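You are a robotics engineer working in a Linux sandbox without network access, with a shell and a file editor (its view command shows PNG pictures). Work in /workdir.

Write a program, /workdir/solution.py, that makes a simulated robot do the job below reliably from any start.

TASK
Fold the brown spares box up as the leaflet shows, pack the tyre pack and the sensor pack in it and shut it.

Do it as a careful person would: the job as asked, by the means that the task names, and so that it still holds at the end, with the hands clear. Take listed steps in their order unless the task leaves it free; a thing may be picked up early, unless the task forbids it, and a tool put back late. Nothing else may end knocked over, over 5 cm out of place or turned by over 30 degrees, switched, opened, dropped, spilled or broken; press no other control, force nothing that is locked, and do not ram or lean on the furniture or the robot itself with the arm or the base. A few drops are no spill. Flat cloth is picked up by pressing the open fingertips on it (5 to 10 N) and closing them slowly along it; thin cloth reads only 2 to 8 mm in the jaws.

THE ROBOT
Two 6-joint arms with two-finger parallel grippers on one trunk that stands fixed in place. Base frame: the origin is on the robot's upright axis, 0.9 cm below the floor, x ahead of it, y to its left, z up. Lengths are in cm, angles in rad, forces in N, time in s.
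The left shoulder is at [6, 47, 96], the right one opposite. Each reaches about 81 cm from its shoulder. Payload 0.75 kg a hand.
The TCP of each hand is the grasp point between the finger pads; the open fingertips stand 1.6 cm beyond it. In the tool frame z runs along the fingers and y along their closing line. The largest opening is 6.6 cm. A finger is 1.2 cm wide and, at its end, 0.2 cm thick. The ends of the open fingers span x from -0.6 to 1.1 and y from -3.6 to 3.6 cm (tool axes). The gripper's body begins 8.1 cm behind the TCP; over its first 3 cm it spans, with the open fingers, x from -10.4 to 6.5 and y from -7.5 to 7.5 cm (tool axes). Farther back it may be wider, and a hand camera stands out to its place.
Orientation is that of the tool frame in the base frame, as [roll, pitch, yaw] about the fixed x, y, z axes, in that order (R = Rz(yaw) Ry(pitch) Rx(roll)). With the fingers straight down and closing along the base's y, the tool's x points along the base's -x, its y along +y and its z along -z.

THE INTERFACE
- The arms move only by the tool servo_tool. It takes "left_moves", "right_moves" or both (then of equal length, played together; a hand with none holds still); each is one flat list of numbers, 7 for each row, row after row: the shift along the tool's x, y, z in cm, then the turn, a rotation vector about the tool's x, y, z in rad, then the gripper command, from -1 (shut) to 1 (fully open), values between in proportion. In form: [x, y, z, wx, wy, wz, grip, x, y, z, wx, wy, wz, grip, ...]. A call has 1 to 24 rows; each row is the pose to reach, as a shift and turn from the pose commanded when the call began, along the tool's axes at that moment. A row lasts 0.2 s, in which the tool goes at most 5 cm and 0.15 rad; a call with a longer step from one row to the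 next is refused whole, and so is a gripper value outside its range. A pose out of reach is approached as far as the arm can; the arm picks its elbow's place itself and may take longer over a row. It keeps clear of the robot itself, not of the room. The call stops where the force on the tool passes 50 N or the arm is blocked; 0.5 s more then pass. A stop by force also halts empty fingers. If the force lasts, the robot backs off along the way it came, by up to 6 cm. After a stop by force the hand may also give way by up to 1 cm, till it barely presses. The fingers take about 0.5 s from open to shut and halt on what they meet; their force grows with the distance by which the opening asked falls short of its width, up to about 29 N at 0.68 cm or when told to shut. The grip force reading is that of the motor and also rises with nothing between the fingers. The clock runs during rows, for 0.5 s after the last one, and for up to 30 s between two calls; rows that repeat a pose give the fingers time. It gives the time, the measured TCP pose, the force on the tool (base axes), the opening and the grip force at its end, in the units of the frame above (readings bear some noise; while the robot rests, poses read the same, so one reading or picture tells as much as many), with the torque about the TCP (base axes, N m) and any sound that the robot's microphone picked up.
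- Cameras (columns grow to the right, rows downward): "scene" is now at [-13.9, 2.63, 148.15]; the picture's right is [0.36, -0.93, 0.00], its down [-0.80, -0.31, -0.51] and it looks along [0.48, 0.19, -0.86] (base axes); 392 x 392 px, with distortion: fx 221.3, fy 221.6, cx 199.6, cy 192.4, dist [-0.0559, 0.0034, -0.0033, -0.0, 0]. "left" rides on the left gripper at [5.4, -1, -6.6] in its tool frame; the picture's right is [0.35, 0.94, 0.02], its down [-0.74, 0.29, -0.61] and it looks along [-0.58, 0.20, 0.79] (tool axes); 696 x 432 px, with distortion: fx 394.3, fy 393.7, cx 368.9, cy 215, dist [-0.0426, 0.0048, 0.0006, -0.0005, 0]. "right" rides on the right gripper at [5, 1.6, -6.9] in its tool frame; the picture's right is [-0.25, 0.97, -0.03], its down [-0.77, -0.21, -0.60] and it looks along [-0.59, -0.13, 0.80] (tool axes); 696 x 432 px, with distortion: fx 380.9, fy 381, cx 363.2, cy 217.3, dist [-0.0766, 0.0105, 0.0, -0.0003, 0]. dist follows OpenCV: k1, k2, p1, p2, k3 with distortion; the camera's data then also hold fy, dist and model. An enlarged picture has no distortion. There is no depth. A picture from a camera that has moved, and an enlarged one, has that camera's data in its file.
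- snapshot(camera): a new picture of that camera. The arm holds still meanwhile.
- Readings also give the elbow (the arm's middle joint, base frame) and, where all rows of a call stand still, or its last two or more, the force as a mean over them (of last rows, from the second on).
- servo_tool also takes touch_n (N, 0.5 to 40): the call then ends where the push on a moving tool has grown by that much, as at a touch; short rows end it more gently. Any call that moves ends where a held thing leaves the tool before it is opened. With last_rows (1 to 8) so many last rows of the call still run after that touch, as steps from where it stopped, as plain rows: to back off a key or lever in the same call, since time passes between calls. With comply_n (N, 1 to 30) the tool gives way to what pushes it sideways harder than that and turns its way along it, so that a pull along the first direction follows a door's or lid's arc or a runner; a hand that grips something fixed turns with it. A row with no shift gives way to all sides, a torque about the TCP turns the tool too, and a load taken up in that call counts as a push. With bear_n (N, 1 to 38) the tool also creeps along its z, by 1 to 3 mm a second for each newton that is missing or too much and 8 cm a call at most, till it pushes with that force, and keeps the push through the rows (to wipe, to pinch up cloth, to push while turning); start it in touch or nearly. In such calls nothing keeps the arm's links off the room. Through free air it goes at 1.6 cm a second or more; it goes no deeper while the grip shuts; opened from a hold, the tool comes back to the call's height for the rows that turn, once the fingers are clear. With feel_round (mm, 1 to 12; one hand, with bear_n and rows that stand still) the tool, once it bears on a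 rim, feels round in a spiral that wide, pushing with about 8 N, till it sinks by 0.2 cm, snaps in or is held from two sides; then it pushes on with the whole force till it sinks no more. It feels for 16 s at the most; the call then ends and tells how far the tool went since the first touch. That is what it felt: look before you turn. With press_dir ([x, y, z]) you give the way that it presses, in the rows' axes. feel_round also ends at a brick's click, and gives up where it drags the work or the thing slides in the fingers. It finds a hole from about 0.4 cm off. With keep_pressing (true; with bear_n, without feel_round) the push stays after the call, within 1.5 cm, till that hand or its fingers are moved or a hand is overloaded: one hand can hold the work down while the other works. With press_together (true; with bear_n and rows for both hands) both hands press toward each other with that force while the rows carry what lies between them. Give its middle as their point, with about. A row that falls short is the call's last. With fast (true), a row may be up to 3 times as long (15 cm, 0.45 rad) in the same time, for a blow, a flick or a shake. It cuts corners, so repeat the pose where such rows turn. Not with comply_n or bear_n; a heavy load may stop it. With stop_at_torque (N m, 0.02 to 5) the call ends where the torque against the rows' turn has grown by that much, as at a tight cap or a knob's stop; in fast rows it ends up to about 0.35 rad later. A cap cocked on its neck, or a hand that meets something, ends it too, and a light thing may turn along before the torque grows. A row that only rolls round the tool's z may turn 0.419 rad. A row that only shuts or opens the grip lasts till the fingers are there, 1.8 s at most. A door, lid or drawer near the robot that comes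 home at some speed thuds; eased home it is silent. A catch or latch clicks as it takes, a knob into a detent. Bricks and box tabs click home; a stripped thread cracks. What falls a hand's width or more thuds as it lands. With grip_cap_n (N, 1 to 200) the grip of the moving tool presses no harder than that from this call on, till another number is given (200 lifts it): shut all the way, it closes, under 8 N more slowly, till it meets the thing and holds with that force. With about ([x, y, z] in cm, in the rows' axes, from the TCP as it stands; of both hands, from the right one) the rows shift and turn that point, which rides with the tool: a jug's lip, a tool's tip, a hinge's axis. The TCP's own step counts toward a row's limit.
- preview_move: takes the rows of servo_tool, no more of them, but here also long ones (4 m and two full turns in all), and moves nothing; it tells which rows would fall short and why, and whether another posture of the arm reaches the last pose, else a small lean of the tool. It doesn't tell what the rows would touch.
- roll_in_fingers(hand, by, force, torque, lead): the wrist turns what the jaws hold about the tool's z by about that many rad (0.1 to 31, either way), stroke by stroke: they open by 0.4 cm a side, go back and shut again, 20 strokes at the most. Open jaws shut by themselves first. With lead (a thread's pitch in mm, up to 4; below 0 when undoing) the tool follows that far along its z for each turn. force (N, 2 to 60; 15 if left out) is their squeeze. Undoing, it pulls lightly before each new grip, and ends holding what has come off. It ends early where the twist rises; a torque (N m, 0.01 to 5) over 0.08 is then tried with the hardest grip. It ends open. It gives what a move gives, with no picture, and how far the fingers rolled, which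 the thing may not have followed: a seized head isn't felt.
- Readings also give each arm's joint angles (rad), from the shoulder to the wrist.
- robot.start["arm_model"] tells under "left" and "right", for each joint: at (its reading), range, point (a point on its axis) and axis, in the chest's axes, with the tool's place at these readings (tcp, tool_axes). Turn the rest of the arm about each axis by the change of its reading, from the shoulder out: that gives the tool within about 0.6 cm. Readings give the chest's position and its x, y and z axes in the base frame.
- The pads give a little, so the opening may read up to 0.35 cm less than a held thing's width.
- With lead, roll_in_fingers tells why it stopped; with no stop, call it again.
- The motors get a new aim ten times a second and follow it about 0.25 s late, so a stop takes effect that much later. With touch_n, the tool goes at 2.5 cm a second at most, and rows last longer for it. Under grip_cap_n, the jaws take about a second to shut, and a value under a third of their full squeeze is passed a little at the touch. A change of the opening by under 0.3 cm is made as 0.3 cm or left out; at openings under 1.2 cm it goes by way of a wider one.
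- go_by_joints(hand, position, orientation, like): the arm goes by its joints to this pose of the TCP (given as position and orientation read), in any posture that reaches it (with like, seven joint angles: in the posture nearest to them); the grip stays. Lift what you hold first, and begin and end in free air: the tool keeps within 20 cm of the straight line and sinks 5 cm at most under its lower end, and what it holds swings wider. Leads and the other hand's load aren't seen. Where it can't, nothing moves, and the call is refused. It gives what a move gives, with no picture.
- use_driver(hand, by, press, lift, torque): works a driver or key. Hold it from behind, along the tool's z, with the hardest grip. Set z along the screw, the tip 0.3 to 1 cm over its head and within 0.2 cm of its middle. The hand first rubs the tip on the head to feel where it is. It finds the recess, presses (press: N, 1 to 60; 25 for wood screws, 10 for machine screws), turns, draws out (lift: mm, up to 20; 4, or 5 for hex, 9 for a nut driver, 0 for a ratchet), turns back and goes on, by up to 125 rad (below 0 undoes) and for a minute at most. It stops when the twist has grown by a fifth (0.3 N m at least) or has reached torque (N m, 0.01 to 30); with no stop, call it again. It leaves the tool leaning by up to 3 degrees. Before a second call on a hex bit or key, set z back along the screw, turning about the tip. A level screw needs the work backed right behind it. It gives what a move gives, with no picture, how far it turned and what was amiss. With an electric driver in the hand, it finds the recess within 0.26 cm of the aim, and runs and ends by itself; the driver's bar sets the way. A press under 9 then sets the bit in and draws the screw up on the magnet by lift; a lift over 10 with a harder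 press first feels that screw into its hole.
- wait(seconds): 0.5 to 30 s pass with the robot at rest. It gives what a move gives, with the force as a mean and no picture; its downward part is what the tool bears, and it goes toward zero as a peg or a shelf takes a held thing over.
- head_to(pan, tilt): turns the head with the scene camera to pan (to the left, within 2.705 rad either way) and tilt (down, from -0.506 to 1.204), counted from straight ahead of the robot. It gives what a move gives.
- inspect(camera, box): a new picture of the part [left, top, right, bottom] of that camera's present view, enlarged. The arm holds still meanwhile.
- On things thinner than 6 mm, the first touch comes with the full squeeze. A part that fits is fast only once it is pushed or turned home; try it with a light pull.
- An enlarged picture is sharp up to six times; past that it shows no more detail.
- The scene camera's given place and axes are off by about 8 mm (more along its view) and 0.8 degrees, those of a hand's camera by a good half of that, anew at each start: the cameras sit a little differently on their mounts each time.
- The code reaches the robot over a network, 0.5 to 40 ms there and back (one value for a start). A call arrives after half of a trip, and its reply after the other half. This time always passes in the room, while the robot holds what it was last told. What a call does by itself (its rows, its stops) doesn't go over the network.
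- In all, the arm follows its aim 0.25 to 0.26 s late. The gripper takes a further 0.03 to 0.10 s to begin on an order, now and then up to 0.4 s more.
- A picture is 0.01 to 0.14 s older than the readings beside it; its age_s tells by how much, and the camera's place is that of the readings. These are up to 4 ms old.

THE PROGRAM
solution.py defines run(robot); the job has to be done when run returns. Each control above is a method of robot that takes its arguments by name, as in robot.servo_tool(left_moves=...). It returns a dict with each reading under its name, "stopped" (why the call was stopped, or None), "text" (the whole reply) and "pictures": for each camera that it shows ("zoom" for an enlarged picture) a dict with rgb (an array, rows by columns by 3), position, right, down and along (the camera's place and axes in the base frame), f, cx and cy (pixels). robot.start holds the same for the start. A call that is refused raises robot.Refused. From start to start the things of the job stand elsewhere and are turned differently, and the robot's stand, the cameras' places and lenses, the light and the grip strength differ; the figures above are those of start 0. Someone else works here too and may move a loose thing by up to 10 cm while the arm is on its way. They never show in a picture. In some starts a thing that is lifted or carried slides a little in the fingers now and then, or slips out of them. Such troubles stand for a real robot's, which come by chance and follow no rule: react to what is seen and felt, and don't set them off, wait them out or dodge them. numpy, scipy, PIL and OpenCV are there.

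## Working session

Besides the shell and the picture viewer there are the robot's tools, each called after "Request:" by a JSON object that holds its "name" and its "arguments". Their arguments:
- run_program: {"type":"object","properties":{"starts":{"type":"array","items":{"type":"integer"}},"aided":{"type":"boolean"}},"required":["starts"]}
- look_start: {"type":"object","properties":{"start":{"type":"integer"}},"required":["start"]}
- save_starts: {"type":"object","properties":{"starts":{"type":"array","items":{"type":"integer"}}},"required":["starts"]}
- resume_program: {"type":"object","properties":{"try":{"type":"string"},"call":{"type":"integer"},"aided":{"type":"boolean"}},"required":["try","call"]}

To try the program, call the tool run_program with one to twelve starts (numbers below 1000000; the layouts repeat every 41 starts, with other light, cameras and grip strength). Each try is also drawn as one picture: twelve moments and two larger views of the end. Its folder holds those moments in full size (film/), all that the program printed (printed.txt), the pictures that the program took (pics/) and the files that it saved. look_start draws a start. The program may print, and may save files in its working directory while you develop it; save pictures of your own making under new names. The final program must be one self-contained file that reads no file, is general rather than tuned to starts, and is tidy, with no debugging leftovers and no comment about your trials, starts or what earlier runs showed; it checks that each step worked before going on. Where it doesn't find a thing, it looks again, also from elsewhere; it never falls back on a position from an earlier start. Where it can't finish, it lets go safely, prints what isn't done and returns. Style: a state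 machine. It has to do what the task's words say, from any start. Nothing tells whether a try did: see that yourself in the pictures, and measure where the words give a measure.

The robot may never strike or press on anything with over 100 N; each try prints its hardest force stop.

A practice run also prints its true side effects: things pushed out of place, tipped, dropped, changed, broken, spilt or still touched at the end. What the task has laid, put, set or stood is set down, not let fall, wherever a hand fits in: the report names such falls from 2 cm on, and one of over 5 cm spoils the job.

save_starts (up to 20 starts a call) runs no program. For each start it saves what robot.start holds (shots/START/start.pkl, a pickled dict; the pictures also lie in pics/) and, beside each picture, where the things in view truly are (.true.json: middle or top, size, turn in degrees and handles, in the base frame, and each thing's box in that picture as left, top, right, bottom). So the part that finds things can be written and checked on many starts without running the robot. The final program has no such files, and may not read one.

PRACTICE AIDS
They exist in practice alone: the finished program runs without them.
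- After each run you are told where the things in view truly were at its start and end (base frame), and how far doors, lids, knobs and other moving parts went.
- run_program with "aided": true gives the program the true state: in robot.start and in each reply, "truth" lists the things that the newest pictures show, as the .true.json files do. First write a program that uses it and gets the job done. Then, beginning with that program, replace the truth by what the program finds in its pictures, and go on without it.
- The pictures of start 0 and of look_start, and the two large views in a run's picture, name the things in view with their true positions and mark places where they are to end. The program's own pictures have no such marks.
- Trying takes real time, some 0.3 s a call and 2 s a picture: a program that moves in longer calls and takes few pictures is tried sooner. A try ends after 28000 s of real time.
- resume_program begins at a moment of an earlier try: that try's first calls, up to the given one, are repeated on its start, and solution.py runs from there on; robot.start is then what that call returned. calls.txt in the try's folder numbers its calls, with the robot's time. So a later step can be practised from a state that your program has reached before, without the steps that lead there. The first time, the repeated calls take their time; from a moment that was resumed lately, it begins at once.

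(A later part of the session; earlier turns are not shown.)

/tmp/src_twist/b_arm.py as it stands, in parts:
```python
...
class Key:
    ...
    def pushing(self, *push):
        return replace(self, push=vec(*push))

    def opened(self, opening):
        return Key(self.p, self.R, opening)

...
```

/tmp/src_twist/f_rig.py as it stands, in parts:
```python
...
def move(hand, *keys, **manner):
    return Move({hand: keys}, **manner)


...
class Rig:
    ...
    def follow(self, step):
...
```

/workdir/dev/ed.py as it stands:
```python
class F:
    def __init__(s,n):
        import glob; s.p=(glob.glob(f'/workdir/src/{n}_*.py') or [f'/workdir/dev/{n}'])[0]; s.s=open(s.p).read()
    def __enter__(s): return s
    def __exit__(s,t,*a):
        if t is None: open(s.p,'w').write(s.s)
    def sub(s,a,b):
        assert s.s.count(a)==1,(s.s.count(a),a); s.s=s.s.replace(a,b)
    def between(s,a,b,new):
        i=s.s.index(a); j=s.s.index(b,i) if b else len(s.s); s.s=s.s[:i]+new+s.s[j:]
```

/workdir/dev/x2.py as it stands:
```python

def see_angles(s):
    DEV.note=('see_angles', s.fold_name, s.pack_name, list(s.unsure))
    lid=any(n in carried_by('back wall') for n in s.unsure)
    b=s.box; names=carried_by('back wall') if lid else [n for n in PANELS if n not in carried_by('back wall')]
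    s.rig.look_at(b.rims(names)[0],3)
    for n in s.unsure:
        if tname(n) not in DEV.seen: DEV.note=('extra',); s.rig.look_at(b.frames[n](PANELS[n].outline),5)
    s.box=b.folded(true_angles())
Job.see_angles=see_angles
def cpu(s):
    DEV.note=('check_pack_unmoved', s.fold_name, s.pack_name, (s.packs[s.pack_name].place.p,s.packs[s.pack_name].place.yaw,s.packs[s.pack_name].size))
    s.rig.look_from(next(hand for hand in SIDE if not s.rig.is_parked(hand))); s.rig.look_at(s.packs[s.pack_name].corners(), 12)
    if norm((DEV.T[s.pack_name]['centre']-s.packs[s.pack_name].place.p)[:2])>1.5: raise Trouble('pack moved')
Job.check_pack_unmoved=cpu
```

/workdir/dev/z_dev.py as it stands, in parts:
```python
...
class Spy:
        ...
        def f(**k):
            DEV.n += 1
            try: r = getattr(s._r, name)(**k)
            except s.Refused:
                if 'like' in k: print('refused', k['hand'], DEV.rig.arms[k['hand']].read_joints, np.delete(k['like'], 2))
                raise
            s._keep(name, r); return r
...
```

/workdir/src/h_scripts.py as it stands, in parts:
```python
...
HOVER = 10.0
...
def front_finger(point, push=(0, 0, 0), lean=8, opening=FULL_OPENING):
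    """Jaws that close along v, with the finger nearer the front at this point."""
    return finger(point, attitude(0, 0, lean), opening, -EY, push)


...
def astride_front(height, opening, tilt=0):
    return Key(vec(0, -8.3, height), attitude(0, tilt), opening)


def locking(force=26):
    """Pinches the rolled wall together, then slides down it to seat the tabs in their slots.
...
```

Request:
{"name": "resume_program", "arguments": {"try": "080_start5", "call": 437, "aided": true}}

```text
start 5: the program ran to its end; ended at 775 s after 71 calls; force stops 0; side effects: none; picture: runs/084_start5/film.png
truly, at the start (base frame, cm): brown spares box middle [38.3, 27.9, 74.4], turned 14.0 degrees; tyre pack middle [55.2, -0.5, 75.1], turned -55.0 degrees; brown spares box inside top [38.2, 28.1, 74.6], turned 14.0 degrees; sensor pack middle [48.1, -4.3, 75.1], turned 80.0 degrees; brown spares box back wall middle [35.5, 38.9, 74.4], turned to -0.0 degrees (shut 90.0, open 0.0); brown spares box right back ear middle [46.5, 41.6, 74.4], turned to 0.0 degrees (shut 90.0, open 0.0); brown spares box right side middle [49.2, 30.6, 74.4], turned to -0.0 degrees (shut 90.0, open 0.0); brown spares box lid middle [32.9, 49.4, 74.4], turned to 0.0 degrees (shut 90.0, open 0.0); brown spares box right lid wing middle [42.8, 52.2, 74.4], turned to 0.0 degrees (shut 90.0, open 0.0); brown spares box left back ear middle [24.6, 36.1, 74.4], turned to 0.0 degrees (shut 90.0, open 0.0); brown spares box left side middle [27.3, 25.2, 74.4], turned to -0.0 degrees (shut 90.0, open 0.0); brown spares box inner wall middle [42.4, 11.2, 74.4], turned to -0.0 degrees (shut 90.0, open 0.0); brown spares box left lid wing middle [22.9, 47.3, 74.4], turned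 to 0.0 degrees (shut 90.0, open 0.0); brown spares box left front ear middle [30.0, 14.3, 74.4], turned to -0.0 degrees (shut 90.0, open 0.0); brown spares box front wall middle [41.0, 16.9, 74.4], turned to -0.0 degrees (shut 90.0, open 0.0); brown spares box wall top middle [41.7, 14.0, 74.4], turned to -0.0 degrees (shut 90.0, open 0.0)
truly, at the end (base frame, cm): brown spares box middle [41.2, -12.1, 74.4], turned 1.0 degrees; tyre pack middle [63.3, -24.9, 75.1], turned -60.0 degrees; brown spares box inside top [41.2, -11.9, 74.6], turned 1.0 degrees; sensor pack middle [62.0, -7.4, 75.1], turned 102.0 degrees; brown spares box wall top middle [41.4, -20.4, 79.8], turned to 86.0 degrees (shut 90.0, open 0.0); brown spares box lid flap middle [40.5, 18.6, 82.3], turned to 1.2 degrees (shut 90.0, open 0.0); brown spares box inner wall middle [41.4, -20.1, 77.2], turned to 93.2 degrees (shut 90.0, open 0.0); brown spares box left side middle [32.5, -12.3, 77.1], turned to 89.0 degrees (shut 90.0, open 0.0)
truly, parts that move: brown spares box back wall turns from 90 (shut) to 0 (open) degrees: -0 at the start, -0 to -0 on the way, -0 at the end; brown spares box right back ear turns from 90 (shut) to 0 (open) degrees: 0 at the start, 0 to 89.4 on the way, 89.4 at the end; brown spares box right side turns from 90 (shut) to 0 (open) degrees: -0 at the start, -0 to 90.5 on the way, 89 at the end; brown spares box lid turns from 90 (shut) to 0 (open) degrees: 0 at the start, 0 to 25 on the way, 25 at the end; brown spares box right lid wing turns from 90 (shut) to 0 (open) degrees: 0 at the start, 0 to 13.1 on the way, 13.1 at the end; brown spares box left back ear turns from 90 (shut) to 0 (open) degrees: 0 at the start, 0 to 89.5 on the way, 89.5 at the end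; brown spares box left side turns from 90 (shut) to 0 (open) degrees: -0 at the start, -0 to 90.5 on the way, 89 at the end; brown spares box inner wall turns from 90 (shut) to 0 (open) degrees: -0 at the start, -0 to 111.4 on the way, 93.2 at the end
```

```bash
cd /workdir; dev/o | tail -22
```

```text
#464     nS=90 fS=90 nF=93 fF=93 FW=91 WT=98 IW=28 r d[0.  0.5 0.2] F[-8 -5  6]
#466     IW=50 r d[-0.1  0.5 -0. ] F[-6 -4  5]
#468     nF=90 fF=90 FW=89 IW=62 r d[-0.1  0.4  0.1] F[10  9 -3]
#470     WT=76 IW=94 r d[-0.1  0.3  0.2] F[ 4  6 -5]
#472     fS=89 WT=70 IW=110 r d[-0.1  0.   0.3] F[ 6  7 -1]
#474     WT=69 IW=111 r d[-0.1 -0.   0.2] F[5 5 1]
#476     WT=75 IW=96 r d[-0.   0.3  0.2] F[ 6  8 -3]
#478     IW=93 r d[-0.1  0.2 -0.2] F[ 0  3 -8]
#480     IW=98 r d[-0.1  0.1 -0.1] F[ 2  4 -1]
#482     WT=70 IW=106 r d[-0.7  0.2 -1.3] F[ 9 10 11]
#484     r d[-0.9 -0.  -1.1] F[ 1  4 -5]
#486     r d[ 0.   0.  -0.1] F[-2  0 -7]
#488     WT=72 IW=108 r d[-0.1  0.  -0.1] F[ 3  4 -1]
#489   MSG ['heard: click, click']
#490     WT=81 IW=99 r d[-0.   0.  -0.2] F[ 4  4 28]
#492     r d[-0.8 -0.4 -1.1] F[-4 -1 -4]
#494     IW=97 r d[-0.1 -0.2 -0.1] F[-1  0 -6]
#496     r d[-0. -0. -0.] F[4 3 0]
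#498     WT=86 IW=94 r d[-0.  0.  1.] F[-6 -3 45]
#500     r d[-0.9 -0.4 -1.1] F[-2 -1 -3]
#508 nS=89 fS=89 nF=90 fF=90 FW=90 WT=86 IW=93 > near wing
#508 sim 775 real 105 cpu 7
```

```bash
cd /workdir; cat > /tmp/e.py <<'E'
import sys; sys.path.insert(0,'/workdir/dev')
from ed import F
with F('f') as f:
    f.sub("    carrying: bool = False\n","    carrying: bool = False\n    unless_clicked: bool = False\n")
    f.sub("            else:\n                self.follow(step)","            elif not (step.unless_clicked and self.clicks >= TABS):\n                self.follow(step)")
with F('c') as f: f.sub("FLAP_WIDTH = 4.3\n","FLAP_WIDTH = 4.3\nTABS = 2\n")
with F('h') as f:
    f.sub("def locking(force=26)","def locking(force=23)")
    f.between("    steps = [move('right', astride_front(1.2, 0), still_rows=4), move","def lock_scripts",'''    steps, loose = [move('right', astride_front(1.2, 0), still_rows=4)], astride_front(1.1, 1.8)
    for grip in (10, 17, 28):
        slide = partial(move, 'right', grip=grip, unless_clicked=True)
        steps += [slide(loose, high.opened(1.8)), slide(high, still_rows=6),
                  slide(high.pushing(*down), astride_front(1.8, 0).pushing(*down), stride=0.3, still_rows=5)]
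    return [*steps, move('right', loose, loose, loose),
            move('right', high.opened(3), astride_front(7, 3), front_finger((0, -15, HOVER), opening=3), stride=2)]


''')
with F('j') as f: f.sub("self.rig.clicks >= 2","self.rig.clicks >= TABS")
E
python3 /tmp/e.py; dev/rs 080_start6 448 "DEV.halt=True; DEV.film=['back wall']; DEV.rows=8; DEV.only='left'; DEV.below=12; DEV.view=[[-12,-9,0],[12,30,20]]; DEV.until=lambda s:s.tries[s.fold_name]>1" x2.py
```

```text
/workdir/runs/080_start6
```

Request:
{"name": "resume_program", "arguments": {"try": "080_start6", "call": 448, "aided": true}}

```text
start 6: the program ran to its end; ended at 1030 s after 194 calls; force stops 0; side effects: none; picture: runs/085_start6/film.png
truly, at the start (base frame, cm): brown spares box middle [31.9, 16.6, 74.8], turned -5.0 degrees; tyre pack middle [42.4, -17.1, 75.6], turned -90.0 degrees; brown spares box inside top [32.0, 16.7, 74.9], turned -5.0 degrees; sensor pack middle [30.7, -13.5, 75.6], turned -113.0 degrees; brown spares box inner wall middle [30.4, -0.6, 74.8], turned to -0.0 degrees (shut 90.0, open 0.0); brown spares box wall top middle [30.6, 2.3, 74.8], turned to -0.0 degrees (shut 90.0, open 0.0); brown spares box front wall middle [30.9, 5.3, 74.8], turned to -0.0 degrees (shut 90.0, open 0.0); brown spares box right front ear middle [42.2, 4.3, 74.8], turned to -0.0 degrees (shut 90.0, open 0.0); brown spares box back wall middle [33.0, 27.8, 74.8], turned to -0.0 degrees (shut 90.0, open 0.0); brown spares box right side middle [43.2, 15.5, 74.8], turned to -0.0 degrees (shut 90.0, open 0.0); brown spares box right back ear middle [44.2, 26.7, 74.8], turned to 0.0 degrees (shut 90.0, open 0.0); brown spares box left side middle [20.7, 17.6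, 74.8], turned to -0.0 degrees (shut 90.0, open 0.0); brown spares box left back ear middle [21.7, 28.8, 74.8], turned to 0.0 degrees (shut 90.0, open 0.0); brown spares box lid middle [34.0, 38.6, 74.8], turned to 0.0 degrees (shut 90.0, open 0.0); brown spares box right lid wing middle [44.2, 38.0, 74.8], turned to 0.0 degrees (shut 90.0, open 0.0); spares box leaflet middle [64.4, 26.1, 87.9], turned -96.0 degrees
truly, at the end (base frame, cm): brown spares box middle [40.0, -11.1, 74.8], turned 12.0 degrees; tyre pack middle [60.7, -32.2, 75.6], turned -165.0 degrees; brown spares box inside top [39.9, -11.0, 74.9], turned 12.0 degrees; sensor pack middle [27.7, -37.9, 75.6], turned -104.0 degrees; brown spares box wall top middle [41.7, -19.3, 80.1], turned to 90.7 degrees (shut 90.0, open 0.0); brown spares box front wall middle [41.7, -19.6, 77.5], turned to 89.5 degrees (shut 90.0, open 0.0); brown spares box inner wall middle [41.6, -18.9, 77.5], turned to 88.6 degrees (shut 90.0, open 0.0); brown spares box right front ear middle [47.3, -18.1, 77.5], turned to 89.6 degrees (shut 90.0, open 0.0); spares box leaflet middle [64.4, 26.1, 87.9], turned -96.0 degrees; brown spares box left side middle [31.5, -12.9, 77.5], turned to 90.0 degrees (shut 90.0, open 0.0)
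truly, parts that move: brown spares box inner wall turns from 90 (shut) to 0 (open) degrees: -0 at the start, -0 to 111.3 on the way, 88.6 at the end; brown spares box wall top turns from 90 (shut) to 0 (open) degrees: -0 at the start, -0 to 102.8 on the way, 90.7 at the end; brown spares box front wall turns from 90 (shut) to 0 (open) degrees: -0 at the start, -0 to 90.6 on the way, 89.5 at the end; brown spares box right front ear turns from 90 (shut) to 0 (open) degrees: -0 at the start, -11.3 to 147.4 on the way, 89.6 at the end; brown spares box back wall turns from 90 (shut) to 0 (open) degrees: -0 at the start, -3.2 to 24.8 on the way, 6.9 at the end; brown spares box right side turns from 90 (shut) to 0 (open) degrees: -0 at the start, -0 to 140.1 on the way, 89.7 at the end; brown spares box right back ear turns from 90 (shut) to 0 (open) degrees: 0 at the start, -11.3 to 159.8 on the way, 95.9 at the end; brown spares box left side turns from 90 (shut) to 0 (open) degrees: -0 at the start, -0.1 to 153.5 on the way, 90 at the end
```

```bash
cd /workdir; dev/o | tail -42
```

```text
== 085_start6
#452 nS=86 fS=77 nB=91 fB=89 nF=85 fF=84(87) FW=33 WT=57(59) nW=15 fW=14(12) LID=28 at 38.6 -6.4 0 ERR[-0.1   0.23  0.16] > roll
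#482   MSG ['heard: click, click']
#491 nS=90 fS=89 nB=86 nF=90 fF=90 FW=90 WT=80 IW=99 > near back ear
#508 nB=98 WT=95 IW=84 > near wing
#523 nW=97 LID=11 > shift 40 -6 12
#533 at 40.1 -5.8 11 > far wing
#548 fW=96 LID=5 at 40.7 -5.4 14 > clear t[ 50. -30.]
#563 > shift 40 -12 12
#575 WT=93 IW=86 at 39.9 -11.7 12 > lid
#593 LID=32 > flap
#612 FL=57 LID=25 at 40.0 -11.4 12 > back wall
#620     moved[ 0.   0.3 -0.3] l d[ 0.2 -0.1 -0. ] F[-2  3  7]
#622     BW=2 LID=41 l d[ 0.  12.4  1.5] F[-2  4  7]
#624     nB=144 fB=141 nW=107 fW=108 BW=25 LID=99 moved[ 0.3 -0.3 -1.5] l d[1.7 2.4 1.4] F[-2 12  6]
#626     nB=162 fB=160 BW=18 LID=119 moved[ 0.6 -1.1 -1.5] l d[2.2 1.1 0.4] F[-3 21 11]
#629     nB=98 nW=97 fW=96 FL=37 BW=7 LID=69 moved[-0.4  0.3  0.5] l d[  0.1 -10.  -11.4] F[ 2 -3  4]
#641 fB=96 WT=91 IW=89 FL=37 BW=7 LID=69 at 39.5 -11.0 12 > flap
#641 fold: the hands have no room for the next step
#642    
#642 sim 1030 real 343 cpu 13
```

```bash
cd /workdir; dev/f 085 4 340 0:4
```

```text
4
```

View /tmp/a.png

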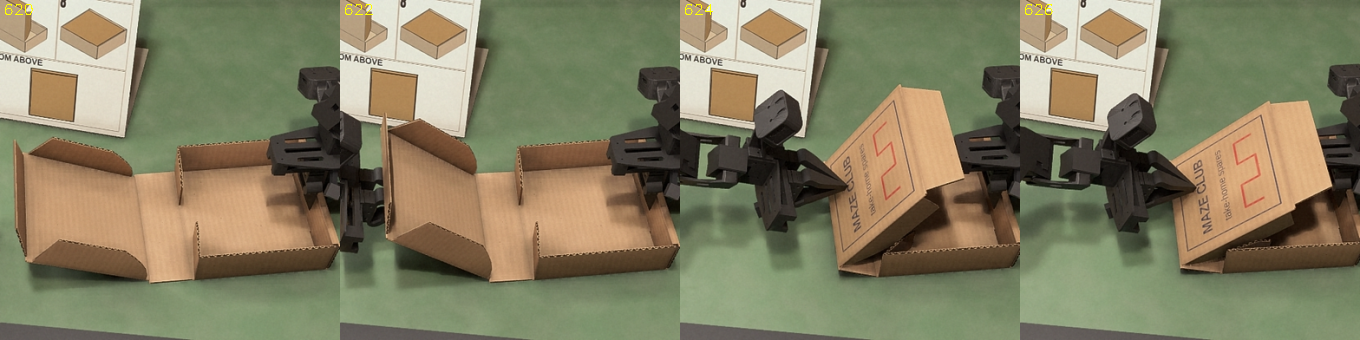

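```bash
cd /workdir && wc -l src/* && cat src/c_box* && cat src/h_scripts*
```

```text
  118 src/a_head.py
  170 src/b_arm.py
  159 src/c_box.py
  202 src/d_see.py
  134 src/e_room.py
  256 src/f_rig.py
   95 src/g_calib.py
  483 src/h_scripts.py
  159 src/i_plan.py
  325 src/j_job.py
 2101 total
# ---------------------------------------------------------------- the box

CARD = 0.3
HALF_BASE = 8.65
SIDE_HEIGHT = 5.27
EAR_HINGE = 8.3
WALL_HEIGHT = 5.3
WALL_TOP = 0.68
INNER_WALL = 5.02
LID_LENGTH = 16.25
HALF_LID = 8.2
WING_WIDTH = 4.42
LID_HINGE = HALF_BASE + WALL_HEIGHT
FLAP_HINGE = LID_HINGE + LID_LENGTH
FLAP_WIDTH = 4.3
TABS = 2
ACROSS = {'near': -1, 'far': 1}
ALONG = {'front': -1, 'back': 1}


@dataclass(frozen=True)
class Panel:
    """A panel as it lies in the flat blank. Its outline begins and ends on its crease."""
    parent: str
    outward: np.ndarray
    outline: np.ndarray

    def rim(self, spacing=0.35):
        """Points along the outline in the middle of the card, and the outline's direction."""
        points, directions = [], []
        for a, b in zip(self.outline[:-1], self.outline[1:]):
            length = norm(b - a)
            for reach in np.arange(0.3, length - 0.25, spacing):
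                points.append(a + (b - a) * reach / length)
                directions.append((b - a) / length)
        return np.array(points), np.array(directions)


def cut_blank():
    def panel(parent, outward, corners, flip=(1, 1)):
        return Panel(parent, outward, np.c_[np.array(corners) * flip, [CARD / 2] * len(corners)])

    def mirrored(*half):
        return [*half, *((-u, v) for u, v in reversed(half))]

    panels = {
        'base': panel('', EY, mirrored((8.65, -8.65), (8.65, 8.65))),
        'front wall': panel('base', -EY, mirrored((8.77, -8.65), (8.77, -13.97))),
        'wall top': panel('front wall', -EY, mirrored((8.35, -13.97), (8.35, -14.65))),
        'inner wall': panel('wall top', -EY, mirrored(
            (8.35, -14.65), (8.08, -19.67), (6.5, -19.67), (6.3, -19.97), (3.2, -19.97),
            (3, -19.67))),
        'back wall': panel('base', EY, mirrored((8.62, 8.65), (8.62, 13.95))),
        'lid': panel('back wall', EY, mirrored((8.2, 13.95), (8.2, 30.2))),
        'flap': panel('lid', EY, mirrored((7.67, 30.2), (6.5, 34.5))),
    }
    for side, s in ACROSS.items():
        panels[f'{side} side'] = panel(
            'base', s * EX, [(8.65, -8.3), (13.92, -8.3), (13.92, 8.3), (8.65, 8.3)], (s, 1))
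        panels[f'{side} wing'] = panel(
            'lid', s * EX, [(8.2, 29.4), (12.62, 27.7), (12.62, 19.45), (11.1, 16.5),
                            (10, 15.35), (9.15, 14.75), (8.2, 14.55)], (s, 1))
        for end, e in ALONG.items():
            panels[f'{side} {end} ear'] = panel(
                f'{side} side', e * EY,
                [(8.97, 8.3), (8.97, 14.25), (12.75, 14.25), (13.73, 12.35), (13.73, 8.3)], (s, e))
    return panels


PANELS = cut_blank()
RIMS = {name: panel.rim() for name, panel in PANELS.items()}
CHART_CELLS, CHART_CORNER = 25, vec(-15, -21)


def chart_blank():
    """A raster of the flat blank that holds each panel's number, counted from 1."""
    chart = np.zeros((57 * CHART_CELLS, 30 * CHART_CELLS), np.uint8)
    for number, panel in enumerate(PANELS.values(), 1):
        corners = np.round((panel.outline[:, :2] - CHART_CORNER) * CHART_CELLS)
        cv2.fillPoly(chart, [corners.astype(np.int32)], number)
    return chart


def charted(points):
    """The number of the panel that lies at these points of the flat blank, or 0."""
    cells = (points[..., :2] - CHART_CORNER) * CHART_CELLS
    cells = np.clip(cells + 0.5, 0, np.array(CHART.shape[::-1]) - 1).astype(int)
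    return CHART[cells[..., 1], cells[..., 0]]


def top_edges():
    """Points on the flat blank's upper cut edges, and their directions with the card to the left."""
    points, directions = (np.concatenate(part) for part in zip(*RIMS.values()))
    left, right = (charted(points + way * np.cross(EZ, directions)) > 0 for way in (0.15, -0.15))
    parts = [(points[left != right], np.where(left[:, None], directions, -directions)[left != right])]
    for a, b in ((2.93, 6.55), (-6.55, -2.93)):
        slot = np.c_[[(a, -7.72), (b, -7.72), (b, -8.16), (a, -8.16)], [CARD / 2] * 4]
        parts.append(Panel('', EY, slot).rim())
    points, directions = (np.concatenate(part) for part in zip(*parts))
    return points + CARD / 2 * EZ, directions


CHART = chart_blank()
TOP_EDGES = top_edges()


def carried_by(name):
    """A panel and all that turn with it."""
    return [name] + [carried for child, panel in PANELS.items() if panel.parent == name
                     for carried in carried_by(child)]


class Box:
    """The box at a place, with each crease folded by an angle."""

    def __init__(self, place, angles=None):
        self.place = place
        self.angles = {**dict.fromkeys(PANELS, 0.0), **(angles or {})}
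        self.frames = {'': place}
        for name, panel in PANELS.items():
            self.frames[name] = self.frames[panel.parent] @ Frame.hinged(
                panel.outline[0], np.cross(panel.outward, EZ), self.angles[name])

    def at(self, place):
        return Box(place, self.angles)

    def folded(self, angles):
        return Box(self.place, {**self.angles, **angles})

    def rims(self, names=PANELS):
        """Points on the panels' outlines, with the outline's direction and the panel's normal."""
        parts = [(self.frames[name](RIMS[name][0]), RIMS[name][1] @ self.frames[name].R.T,
                  np.tile(self.frames[name].R[:, 2], (len(RIMS[name][0]), 1))) for name in names]
        return [np.concatenate(part) for part in zip(*parts)]

    def depth(self, eye, targets):
        """Where the rays from the eye meet card, in parts of the way to the targets, or inf."""
        nearest = np.full(targets.shape[:-1], np.inf)
        for number, name in enumerate(PANELS, 1):
            start = self.frames[name].local(eye)
            rays = self.frames[name].local(targets) - start
            for face in (0, CARD):
                part = (face - start[2]) / (rays[..., 2] + 1e-9)
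                met = (charted(start + part[..., None] * rays) == number) & (part > 0)
                nearest = np.where(met, np.minimum(part, nearest), nearest)
        return nearest

    def silhouette(self, eye, names=PANELS):
        """Points of these panels on the box's outline as the eye sees it, and the way out."""
        points, directions, normals = self.rims(names)
        across = np.cross(directions, points - eye)
        across /= norm(across)[:, None]
        free = [np.isinf(self.depth(eye, points + way * vec(0.25, 0.5, 0.8)[:, None, None] * across))
                .all(0) for way in (1, -1)]
        out = np.where(free[0][:, None], across, -across)
        points = points + CARD / 2 * normals * np.sign((normals * out).sum(1))[:, None]
        return points[free[0] != free[1]], out[free[0] != free[1]]


# ---------------------------------------------------------------- the hand work, in the box frame

HOVER = 10.0
UNMOVED = Check('check_box_unmoved')


def finger(point, R, opening, toward, push=(0, 0, 0)):
    """The key pose that has the finger on the `toward` side of the jaws at this point."""
    return Key(vec(*point) - np.sign(R[:, 1] @ toward) * R[:, 1] * opening / 2, R, opening, vec(*push))


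def frontward(angle):
    return vec(0, -cosd(angle), sind(angle))


def backward(angle):
    return vec(0, cosd(angle), sind(angle))


def come_down(hand, key):
    """To a key pose from above, the last bit slowly; its push begins once the hand is there."""
    return [Fly(hand, key.raised_to(HOVER)),
            move(hand, key.raised_to(key.p[2] + 1.3), stride=2, still_rows=0),
            move(hand, key.opened(key.opening), key, stride=0.6)]


def go_up(hand, key):
    return [move(hand, key.opened(key.opening), key.raised_to(HOVER), stride=2)]


def hold_key(hand, across, along, tilt, force, heading=80, opening=0.0, bank=0):
    """Fingertips that press the card onto the table."""
    R = attitude(-heading * SIDE[hand], tilt, bank)
    return Key(vec(across, along, CARD + tip_drop(R)), R, opening, -force * EZ)


def braced(hand, keys, hold, **manner):
    """A move whose level push the other hand meets, so that the card under it doesn't slide."""
    keys = list(keys)
    return Move({hand: keys, OTHER[hand]: [hold.pushing(*-0.6 * key.push[:2], hold.push[2])
                                           for key in keys]}, **manner)


def sprung_back(angle):
    """About where a fresh crease comes to rest after it was folded this far."""
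    return 0.58 * (angle - 15)


def lid_scripts(angles, top=70, dwell=4, first_lift=28, force=7):
    """Raises the lid by the flap's edge, where the long lever lets a finger's friction suffice.

    With the lid raised, the jaws can get round every other panel.
    """
    length = LID_LENGTH + FLAP_WIDTH

    def at(point, lean, push=(0, 0, 0), opening=FULL_OPENING):
        return finger(vec(0, LID_HINGE, 0) + point, attitude(0, 0, -lean), opening, EY, push)

    def beyond(gap, height, lean=9, push=(0, 0, 0)):
        return at((0, length + gap, height), lean, push)

    def on_edge(angle):
        return at((length - 0.015 * angle) * backward(angle) + 0.05 * EZ, 9 - 0.8 * angle,
                  -force * backward(angle))

    def under_edge(angle):
        below = min(1.4, length * sind(angle) - 0.3)
        return at(length * backward(angle) - below * vec(0, 0.36, 1), 20, (0, -1.5, 0.5),
                  np.interp(angle, (15, 40), (FULL_OPENING, 2.5)))

    now = angles['lid']
    if now < 4.5:
        now, down = sprung_back(first_lift), (0, 0, -7)
        start = beyond(0.6, HOVER)
        approach = [move('left', beyond(0.6, 1), stride=2, still_rows=0),
                    move('left', beyond(0.5, 0.05), beyond(0.5, 0.05, push=down), stride=0.3)]
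        lift = [*(beyond(0, 0.05, push=(0, -part * force, -6)) for part in (0.4, 0.8, 1.2, 1.2)),
                *map(on_edge, np.linspace(0, first_lift, 15)), beyond(1, 10, 0), beyond(1, 3, 20)]
    else:
        start, approach, lift = beyond(1.5, HOVER + 3, 20), [], [beyond(1.5, HOVER, 20)]
    for tilt in (30, 40):
        hold = hold_key('right', 0, 11.3, tilt, 20, 90)
        yield [*come_down('right', hold), Fly('left', start), UNMOVED, *approach,
               braced('left', lift, hold, stride=1),
               move('left', beyond(1, max(length * sind(now) - 2, 0.4), 20),
                    *map(under_edge, np.linspace(now - 2, top, 12)), dwell=dwell),
               move('left', *map(under_edge, np.linspace(top, sprung_back(top), 4)),
                    beyond(2, HOVER, 20), beyond(2, HOVER + 7), stride=2),
               *go_up('right', hold)]


def on_lid(wall, lid, reach, inside=0.0):
    """A point `reach` along the lid and `inside` off its middle, for the back wall's and lid's angles."""
    return (vec(0, HALF_BASE, CARD / 2) + WALL_HEIGHT * backward(wall)
            + reach * backward(wall + lid) + inside * backward(wall + lid + 90))


def jaws_on(hand, point, angle, opening=0.0, back=0.0, skew=0):
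    """Jaws round a panel that rises by the angle toward the hand's end of the blank, clear of the table."""
    p = point + back * vec(0, SIDE[hand] * cosd(angle), sind(angle))
    p[2] = max(p[2], 0.6 + 0.42 * opening)
    slope = max(angle, 47 + 1.7 * opening - 4.8 * p[2])
    return Key(p, attitude(0, skew, SIDE[hand] * (slope - 90)), opening)


def go_round(hand, point, angle, depth, skew=0):
    """Brings the open jaws over a raised panel's edge, to a point that lies `depth` within it."""
    outside = jaws_on(hand, point, angle, 4.5, depth + 2, skew)
    above = outside.raised_to(max(outside.p[2] + 2, HOVER))
    return [Fly(hand, above), move(hand, above, above, outside, jaws_on(hand, point, angle, 4.5, 0, skew))]


def tipping_script(hold, lid, pivot, axis, top, pitch=27, skew=0):
    """Breaks the crease of a panel that the right hand holds flat: the left turns the rest, by the lid."""
    def handle(tip, opening=0.0, back=0.0):
        return jaws_on('left', on_lid(0, pitch, LID_LENGTH - 2), pitch, opening, back, skew).placed(
            Frame.hinged(pivot + CARD / 2 * EZ, axis, tip))

    eased = sprung_back(top) + 8
    return [*come_down('right', hold), UNMOVED,
            *go_round('left', on_lid(0, lid, LID_LENGTH - 2), lid, FLAP_WIDTH + 2, skew),
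            move('left', handle(0, 1.3), handle(0), still_rows=3),
            move('left', *map(handle, np.linspace(0, top, 12)), dwell=4),
            move('left', *map(handle, np.linspace(top, eased, 4))),
            *go_up('right', hold),
            move('left', *map(handle, np.linspace(eased, 0, 6)), *[handle(0, 4)] * 3,
                 handle(0, 4, FLAP_WIDTH + 5))]


def side_lift_scripts(side, angles):
    s = ACROSS[side]
    for skew, heading, tilt in itertools.product((0, 18 * s), (90, 75, 105), (30, 42)):
        hold = hold_key('right', 11.4 * s, -4, tilt, 18, heading, bank=10 * s)
        yield tipping_script(hold, angles['lid'], HALF_BASE * s * EX, s * EY, 62, skew=skew)


def front_lift_scripts(angles):
    for pitch in (27, 20):
        yield tipping_script(hold_key('right', 0, -11.7, 35, 18, 90), angles['lid'], -HALF_BASE * EY, EX,
                             45, pitch)


def press_lid(hand, hold, lid):
    """The steps that press the raised lid flat, and those that let it up again."""
    arc = [replace(hold.opened(hold.opening), p=Frame.hinged(LID_HINGE * EY, EX, angle)(hold.p))
           for angle in np.linspace(lid + 20, 0, 5)]
    return ([Fly(hand, arc[0].raised_to(HOVER)), UNMOVED, move(hand, *arc, hold)],
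            [move(hand, *arc[::-1], arc[0].raised_to(HOVER))])


def crease_moves(hand, hold, s, hinge, along, twist, tilt, width, now, top, dwell):
    """Folds a raised panel over a crease that runs along v, with the pad of the outer finger."""
    h = SIDE[hand]
    R = attitude(-h * (90 - s * twist), tilt, -s * h * (5 + twist / 4))

    def at(out, up, inward=0.0, lift=0.0):
        return finger((s * (hinge + out), along, up + tip_drop(R)), R, FULL_OPENING, s * EX,
                      (-s * inward, 0, lift))

    def on_face(angle, push):
        out, up = vec(cosd(angle), sind(angle)) * (width if angle < 90 else width - 1.35)
        up = max(0.25 + up - 0.15 * cosd(angle) - 1.35 * (angle < 90), 0.3)
        return at(out + 0.15 * sind(angle), up, push * sind(max(angle, 90)), push * cosd(max(angle, 60)))

    def beside(angle):
        return at(width * cosd(angle) + 2.2, max(width * sind(angle) - 1.35, 0.4))

    rest = sprung_back(top)
    return [Fly(hand, beside(now).raised_to(HOVER + 3)),
            move(hand, beside(now).raised_to(HOVER), beside(now)),
            braced(hand, (on_face(angle, 3.5 + 3 * (angle > 130)) for angle in np.linspace(now - 3, top, 20)),
                   hold, dwell=dwell),
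            move(hand, *(on_face(angle, 2) for angle in np.linspace(top, rest, 5)),
                 beside(rest), beside(rest).raised_to(HOVER))]
< truncated lines 346-364 >
...op, dwell), *up]


def flap_scripts(angles, top=112, dwell=0.5):
    """Clamps the flap by its faces and turns it over."""
    def on_flap(lid, fold):
        return on_lid(0, lid, LID_LENGTH) + 1.2 * backward(lid + fold), lid + fold

    def clamping(fold, opening=0.0, back=0.0):
        return jaws_on('left', *on_flap(24, fold), opening, back)

    now, rest = angles['flap'], sprung_back(top)
    yield held_by_front([
        *go_round('left', *on_flap(angles['lid'], now), FLAP_WIDTH - 1),
        move('left', clamping(now, 2.5), clamping(now, 1.3), clamping(now), still_rows=3),
        move('left', *map(clamping, np.linspace(now, top, 8)), dwell=dwell),
        move('left', clamping((top + rest) / 2), clamping(rest), *[clamping(rest, 3)] * 3,
             clamping(rest, 3, 7))])


def ear_scripts(side, end, angles, top=150, dwell=8):
    """A finger swings an ear in, round the standing side's end.

    It leans so that its tip always leads: a push higher up would tip the side and jam the ear.
    """
    s, e, side_angle = ACROSS[side], ALONG[end], angles[f'{side} side']
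    hand = 'left' if end == 'back' else 'right'
    inward = vec(-s * sind(side_angle), 0, cosd(side_angle))
    hinge = vec(s * (HALF_BASE + cosd(side_angle)), e * EAR_HINGE, 0.2 + sind(side_angle))
    start = min(angles[f'{side} {end} ear'], 75) - 12
    for twist, (tilt, hold_tilt) in itertools.product((0, 12, 24), ((35, 34), (41, 41))):
        def at(angle, gap, opening, force=0.0):
            behind = sind(angle) * e * EY - cosd(angle) * inward
            lead = np.interp(angle, (50, 100, 125, 150), (8 + twist / 4, 0, -12, -27))
            return finger(hinge + 5 * (cosd(angle) * e * EY + sind(angle) * inward) + gap * behind,
                          attitude(-e * (90 - s * twist), tilt, -s * e * lead), opening, s * EX,
                          -force * behind)

        hold, first = hold_key(OTHER[hand], 0, -2.8 * e, hold_tilt, 15), at(start, 0.8, 5)
        yield [*come_down(OTHER[hand], hold), Fly(hand, first.raised_to(HOVER)), UNMOVED,
               move(hand, first.raised_to(8), first.raised_to(7), first, still_rows=0),
               move(hand, *(at(angle, 0.4, np.interp(angle, (60, 90, 105, 125), (5, 2.5, 2.5, 0)), 1.2)
                            for angle in np.linspace(start, top, 16)), dwell=dwell),
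               move(hand, *(at(angle, 0.8, 0) for angle in np.linspace(top - 10, 60, 6)),
                    at(60, 1, 0).raised_to(HOVER)),
               *go_up(OTHER[hand], hold)]


def on_front(wall, top_crease, inner_crease, reach, gap=0.0):
    """A point on the inner wall, `gap` off its outer face, for these angles of the front's creases."""
    inner = wall + top_crease + inner_crease
    return (vec(0, -HALF_BASE, CARD / 2) + WALL_HEIGHT * frontward(wall)
            + WALL_TOP * frontward(wall + top_crease) + reach * frontward(inner)
            + gap * frontward(inner - 90))


def on_front_wall(wall, reach, gap=0.0):
    return vec(0, -HALF_BASE, CARD / 2) + reach * frontward(wall) + gap * frontward(wall - 90)


def front_finger(point, push=(0, 0, 0), lean=8, opening=FULL_OPENING):
    """Jaws that close along v, with the finger nearer the front at this point."""
    return finger(point, attitude(0, 0, lean), opening, -EY, push)


def spanning(front, back, push=(0, 0, 0)):
    """Jaws that close along v, with a fingertip at each of two points."""
    span = vec(*back) - front
    return front_finger(front, push, bearing(span[1:]), norm(span))


def front_scripts(angles, wall_top=66, top=118):
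    """Clamps the inner wall and the wall top in the jaws, and breaks the two creases below them."""
    def on_top(wall, fold):
        return on_front_wall(wall, WALL_HEIGHT) + 0.2 * frontward(wall + fold), wall + fold

    def clamping(wall, fold, opening=0.0, back=0.0):
        return jaws_on('right', *on_top(wall, fold), opening, back)

    fold = angles['wall top'] + angles['inner wall']
    stations = [*np.linspace((42, fold), (wall_top, 40), 6), *np.linspace((wall_top, 40), (10, top), 8)]
    for tilt in (25, 35):
        hold = hold_key('left', 0, 11.5, tilt, 18, 90, 5)
        yield [*come_down('left', hold), UNMOVED,
               *go_round('right', *on_top(angles['front wall'], fold), INNER_WALL + 1),
               move('right', *(clamping(42, fold, opening) for opening in (3, 1.3, 0)), still_rows=3),
               move('right', *(clamping(*station) for station in stations), dwell=4),
               move('right', clamping(20, 90), clamping(32, 62), *[clamping(32, 62, 3)] * 3,
                    clamping(32, 62, 3, 9)),
               *go_up('left', hold)]


def roll_scripts(angles):
    """Stands the front wall up with one finger and rolls the inner wall over with the other."""
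    def wedge(point, lean, push=(0, 0, 0)):
        return front_finger(point, push, lean, 0)

    def raising(angle, lean, opening, reach):
        return front_finger(on_front_wall(angle, reach, 0.25), 4 * frontward(angle + 90), lean, opening)

    def rolling(angle, along, push, reach=2.8):
        top_crease = min(0.9 * angle, 88)
        return spanning((0, along, 2.7), on_front(87, top_crease, angle - top_crease, reach, 0.2),
                        (0, *push))

    pinch = wedge((0, -8.3, 1.2), -3)
    keys = [rolling(75, -9.1, (3, -0.5)), rolling(103, -9.1, (2, -2)), rolling(50, -9.05, (4, 0)),
            rolling(75, -9.1, (3, -0.5)), rolling(90, -9.1, (3, -1.5)),
            rolling(105, -9.1, (2, -2), 3), rolling(120, -9.2, (1.5, -2.5), 3.2),
            spanning((0, -9.2, 2.5), (0, -5.2, 2.7), (0, 1, -3)),
            spanning((0, -9.3, 1.6), (0, -5.9, 1.3), (0, 1, -4)),
            spanning((0, -9.2, 1.4), (0, -6.8, 1.2), (0, 0, -2)),
            spanning((0, -9.1, 1.3), (0, -7.6, 1.2)), pinch]
    moves = [
        Fly('right', wedge((0, -20, HOVER), 42)), UNMOVED,
        move('right', wedge((0, -19, 8), 42), wedge((0, -17, 2), 42)),
        move('right', wedge((0, -16, 0.9), 42), wedge((0, -13.8, 0.8), 42, (0, 1, 1))),
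        move('right', *(wedge(on_front_wall(angle, 5.05 - 0.03 * angle), 39.5 + 0.22 * angle,
                              3 * frontward(angle + 90)) for angle in range(16, 67, 10))),
        move('right', *(raising(66, 54, opening, 3) for opening in range(1, 6))),
        move('right', raising(76, 54, 5, 2.8), raising(85, 52, 5, 2.6)),
        *(move('right', key) for key in keys),
        *locking()]
    for tilt in (40, 44):
        hold = hold_key('left', 0, 2.3, tilt, 22)
        yield [*come_down('left', hold), *moves, *go_up('left', hold)]


def astride_front(height, opening, tilt=0):
    return Key(vec(0, -8.3, height), attitude(0, tilt), opening)


def locking(force=23):
    """Pinches the rolled wall together, then slides down it to seat the tabs in their slots.

    The pads have to drag the inner wall and yet slip on the outer one, so the grip is varied.
    """
    high, down = astride_front(2.8, 0), (0, 0, -force)
    steps, loose = [move('right', astride_front(1.2, 0), still_rows=4)], astride_front(1.1, 1.8)
    for grip in (10, 17, 28):
        slide = partial(move, 'right', grip=grip, unless_clicked=True)
        steps += [slide(loose, high.opened(1.8)), slide(high, still_rows=6),
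                  slide(high.pushing(*down), astride_front(1.8, 0).pushing(*down), stride=0.3, still_rows=5)]
    return [*steps, move('right', loose, loose, loose),
            move('right', high.opened(3), astride_front(7, 3), front_finger((0, -15, HOVER), opening=3), stride=2)]


def lock_scripts(angles):
    yield [Fly('right', astride_front(HOVER, 5)), UNMOVED,
           move('right', astride_front(HOVER, 5), astride_front(1.2, 5)),
           move('right', *(astride_front(1.2, opening) for opening in (4, 3, 2, 1))), *locking()]


def take_front(height, tilt=0):
    return [Fly('right', astride_front(HOVER, 3.5, tilt)), UNMOVED,
            move('right', astride_front(HOVER, 3.5, tilt), astride_front(height, 3.5, tilt)),
            move('right', astride_front(height, 0, tilt), still_rows=3), Check('check_wall_held')]


def leave_front(key):
    return [move('right', key, *[key.opened(3)] * 3, key.opened(3).raised_to(HOVER), stride=2)]


def held_by_front(moves):
    hold = astride_front(2, 0)
    return [*take_front(2), move('right', hold.pushing(0, 3, -10)), *moves, *leave_front(hold)]


def from_behind(point, tilt, opening=0.0):
    return Key(vec(*point), attitude(-90, tilt), opening)


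def back_wall_scripts(angles, dwell=15):
    """Reaches under the lid and stands the back wall upright, to crease it."""
    def under(wall, bend, reach, tilt):
        return from_behind(on_lid(wall, min(angles['lid'], 35) + bend, reach, -0.4), tilt)

    way_up = [under(*station) for station in (
        (0, 0, 12, 60), (5, 10, 9, 70), (18, 18, 5.5, 76), (35, 18, 3, 72), (55, 14, 1.5, 68),
        (75, 8, 0.3, 66))]
    yield held_by_front([
        Fly('left', from_behind((0, 40, 17), 40)),
        move('left', from_behind((0, 37, 8), 45), from_behind((0, 33, 2), 52), stride=2.5),
        move('left', *way_up, from_behind((0, 8.7, 4.6), 65), stride=2, swing=7, dwell=dwell),
        move('left', from_behind((0, 12, 4.6), 68), from_behind((0, 23, 8.5), 85),
             from_behind((0, 31, 12), 70), from_behind((0, 33, 20), 45), stride=2, swing=7)])


def shut_scripts(angles):
    """One hand brings the lid over; the other, astride the flap's crease, tucks the flap in."""
    def pushing_lid(wall, lid, tilt):
        return from_behind(on_lid(wall, max(lid, min(angles['lid'], 40)), 7.1 + lid / 80, -0.35), tilt)

    def on_top(lid):
        return on_lid(90, lid, 12.8, -0.15)

    def tucking(lid, flap, push=(0, 0, 0), above=0.0):
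        on_flap = (on_lid(90, lid, LID_LENGTH) + 2.7 * backward(90 + lid + flap)
                   + 0.15 * backward(lid + flap))
        return spanning(on_flap + above * EZ, on_top(lid) + above * EZ, push)

    def from_front(along, height, tilt, opening, heading=90):
        return Key(vec(0, along, height), attitude(heading, tilt), opening)

    back_stop = from_behind((0, 9, 4.3), 65, 6)
    home = spanning((0, -10.2, 5.7), on_top(89.5), (0, 0, -3))
    yield [
        Fly('right', from_front(-14, HOVER, 45, 0)), Fly('left', from_behind((0, 34, 20), 45)), UNMOVED,
        move('right', from_front(-11, 4.3, 65, 6), from_front(-9, 4.3, 65, 6), stride=2.5, swing=7),
        move('left', from_behind((0, 32, 12), 70), from_behind((0, 23, 8.5), 85),
             *(pushing_lid(*station) for station in
               ((40, 0, 88), (55, 5, 88), (65, 8, 86), (75, 11, 84), (85, 14, 80))), stride=2, swing=7),
        move('left', *(pushing_lid(90, lid, np.interp(lid, (0, 50, 90), (80, 70, 46)))
                       for lid in (20, 30, 40, 50, 56, 62))),
        move('right', from_front(-13, 5, 60, 5.6), from_front(-14, 16, 25, 5.6, 60),
             tucking(60, 55, above=3.5), stride=2.5, swing=7),
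        move('right', tucking(60, 55), tucking(65, 55), tucking(69, 55, (0, 0, -1))),
        move('left', from_behind((0, 4, 11), 65), from_behind((0, 12, 10), 65, 5),
             from_behind((0, 11, 4.3), 65, 6), back_stop),
        Move({'right': [tucking(69, 70, (0, 1, -1)), tucking(69, 85, (0, 1, -1)),
                        tucking(69, 104, (0, 2.5, -1))], 'left': [back_stop.pushing(0, -2, 0)]}),
        *(move('right', tucking(lid, 103, (0, 2.5, -1))) for lid in (73, 76, 78.5)),
        move('right', spanning((0, -9.3, 6.6), on_top(79.5), (0, 0, -2)),
             spanning((0, -10, 6.3), on_top(85), (0, 0, -3)), home, dwell=5),
        move('left', from_behind((0, 13, 5), 65, 6), from_behind((0, 16, HOVER), 55, 6)),
        *go_up('right', home)]


# ---------------------------------------------------------------- moving things, in the base frame

PACK_GRIP = 6
PACK_SEATS = {'tyre pack': Frame.level(-2.9, 0, CARD, 90), 'sensor pack': Frame.level(3.4, 0, CARD, 90)}
OVER_CARD, OVER_WALLS = 0.7, 6.8


def way_between(start, end, count):
    change = start.change_to(end)
    return [start.nudged(part * change) for part in np.linspace(0, 1, count)]


def blank_slide_scripts(box, goal, force=14):
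    """The open fingertips of one hand press on the base and take the blank along."""
    along = 0 if any(box.angles[f'{side} back ear'] > 20 for side in ACROSS) else 6
    for hand, heading, tilt in itertools.product(SIDE, (80, 100, 55), (15, 30, 42)):
        press = hold_key(hand, 0, along, tilt, force, heading, FULL_OPENING)
        keys = [press.placed(place) for place in way_between(box.place, goal, 6)]
        travel = keys[-1].p - keys[0].p
        push = press.push + 0.3 * force * travel / max(norm(travel), 2)
        yield [*placed(come_down(hand, press), box.place), UNMOVED,
               move(hand, *(key.pushing(*push) for key in keys), stride=1, swing=2),
               *placed(go_up(hand, press), goal)]


def tray_slide_scripts(box, goal):
    for tilt in (0, 15, -15):
        hold = astride_front(3, 0, tilt)
        yield [*placed(take_front(3, tilt), box.place),
               move('right', *map(hold.placed, way_between(box.place, goal, 6)), stride=1, swing=2),
               *placed(leave_front(hold), goal)]


def pack_slide_scripts(pack, spot):
    """Two fingertips push a pack along the table."""
    way = Frame(pack.place.p, turn(EZ, bearing(spot - pack.place.p)))
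    start, end = way.local(pack.corners())[:, 0].min() - 2.5, way.local(spot)[0] - 3.5
    for aside, hand, tilt, heading in itertools.product(
            (0, 30, -30, 55, -55), ('right', 'left'), (10, 28, 43), (0, 180)):
        first, last = (Key(vec(reach, 0, 1), attitude(heading + aside, tilt), 3.2) for reach in (start, end))
        yield placed([*come_down(hand, first), move(hand, last, stride=1),
                      *go_up(hand, replace(last, p=last.p - EX))], way)


def carrying_scripts(pack, seat, lift):
    """Takes a pack across its width, carries it this high and sets it down on a seat."""
    for laid, tilt, taken in itertools.product((0, 180), (22, 10, 0, 35), (0, 180)):
        def start(height, opening=0.0):
            return Key(vec(0, 0, 0.55 + height), attitude(taken, tilt), opening).placed(pack.place)

        def end(height, opening=0.0):
            return Key(vec(0, 0, 0.55 + height), attitude(laid, tilt), opening).placed(seat)

        loose, holding = pack.size[1] + 1.1, dict(grip=PACK_GRIP, carrying=True)
        yield [Fly('right', start(HOVER)), move('right', start(4, FULL_OPENING), stride=2),
               Check('check_pack_unmoved'), move('right', start(0, FULL_OPENING), stride=1),
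               move('right', start(0), still_rows=7, grip=PACK_GRIP), Check('check_pack_held'),
               move('right', start(min(lift, 1.5)), stride=1, **holding),
               move('right', start(lift), end(lift), stride=3, swing=8, **holding),
               move('right', end(0), **holding),
               move('right', *[end(0, loose)] * 3, end(HOVER, loose), stride=2)]
```

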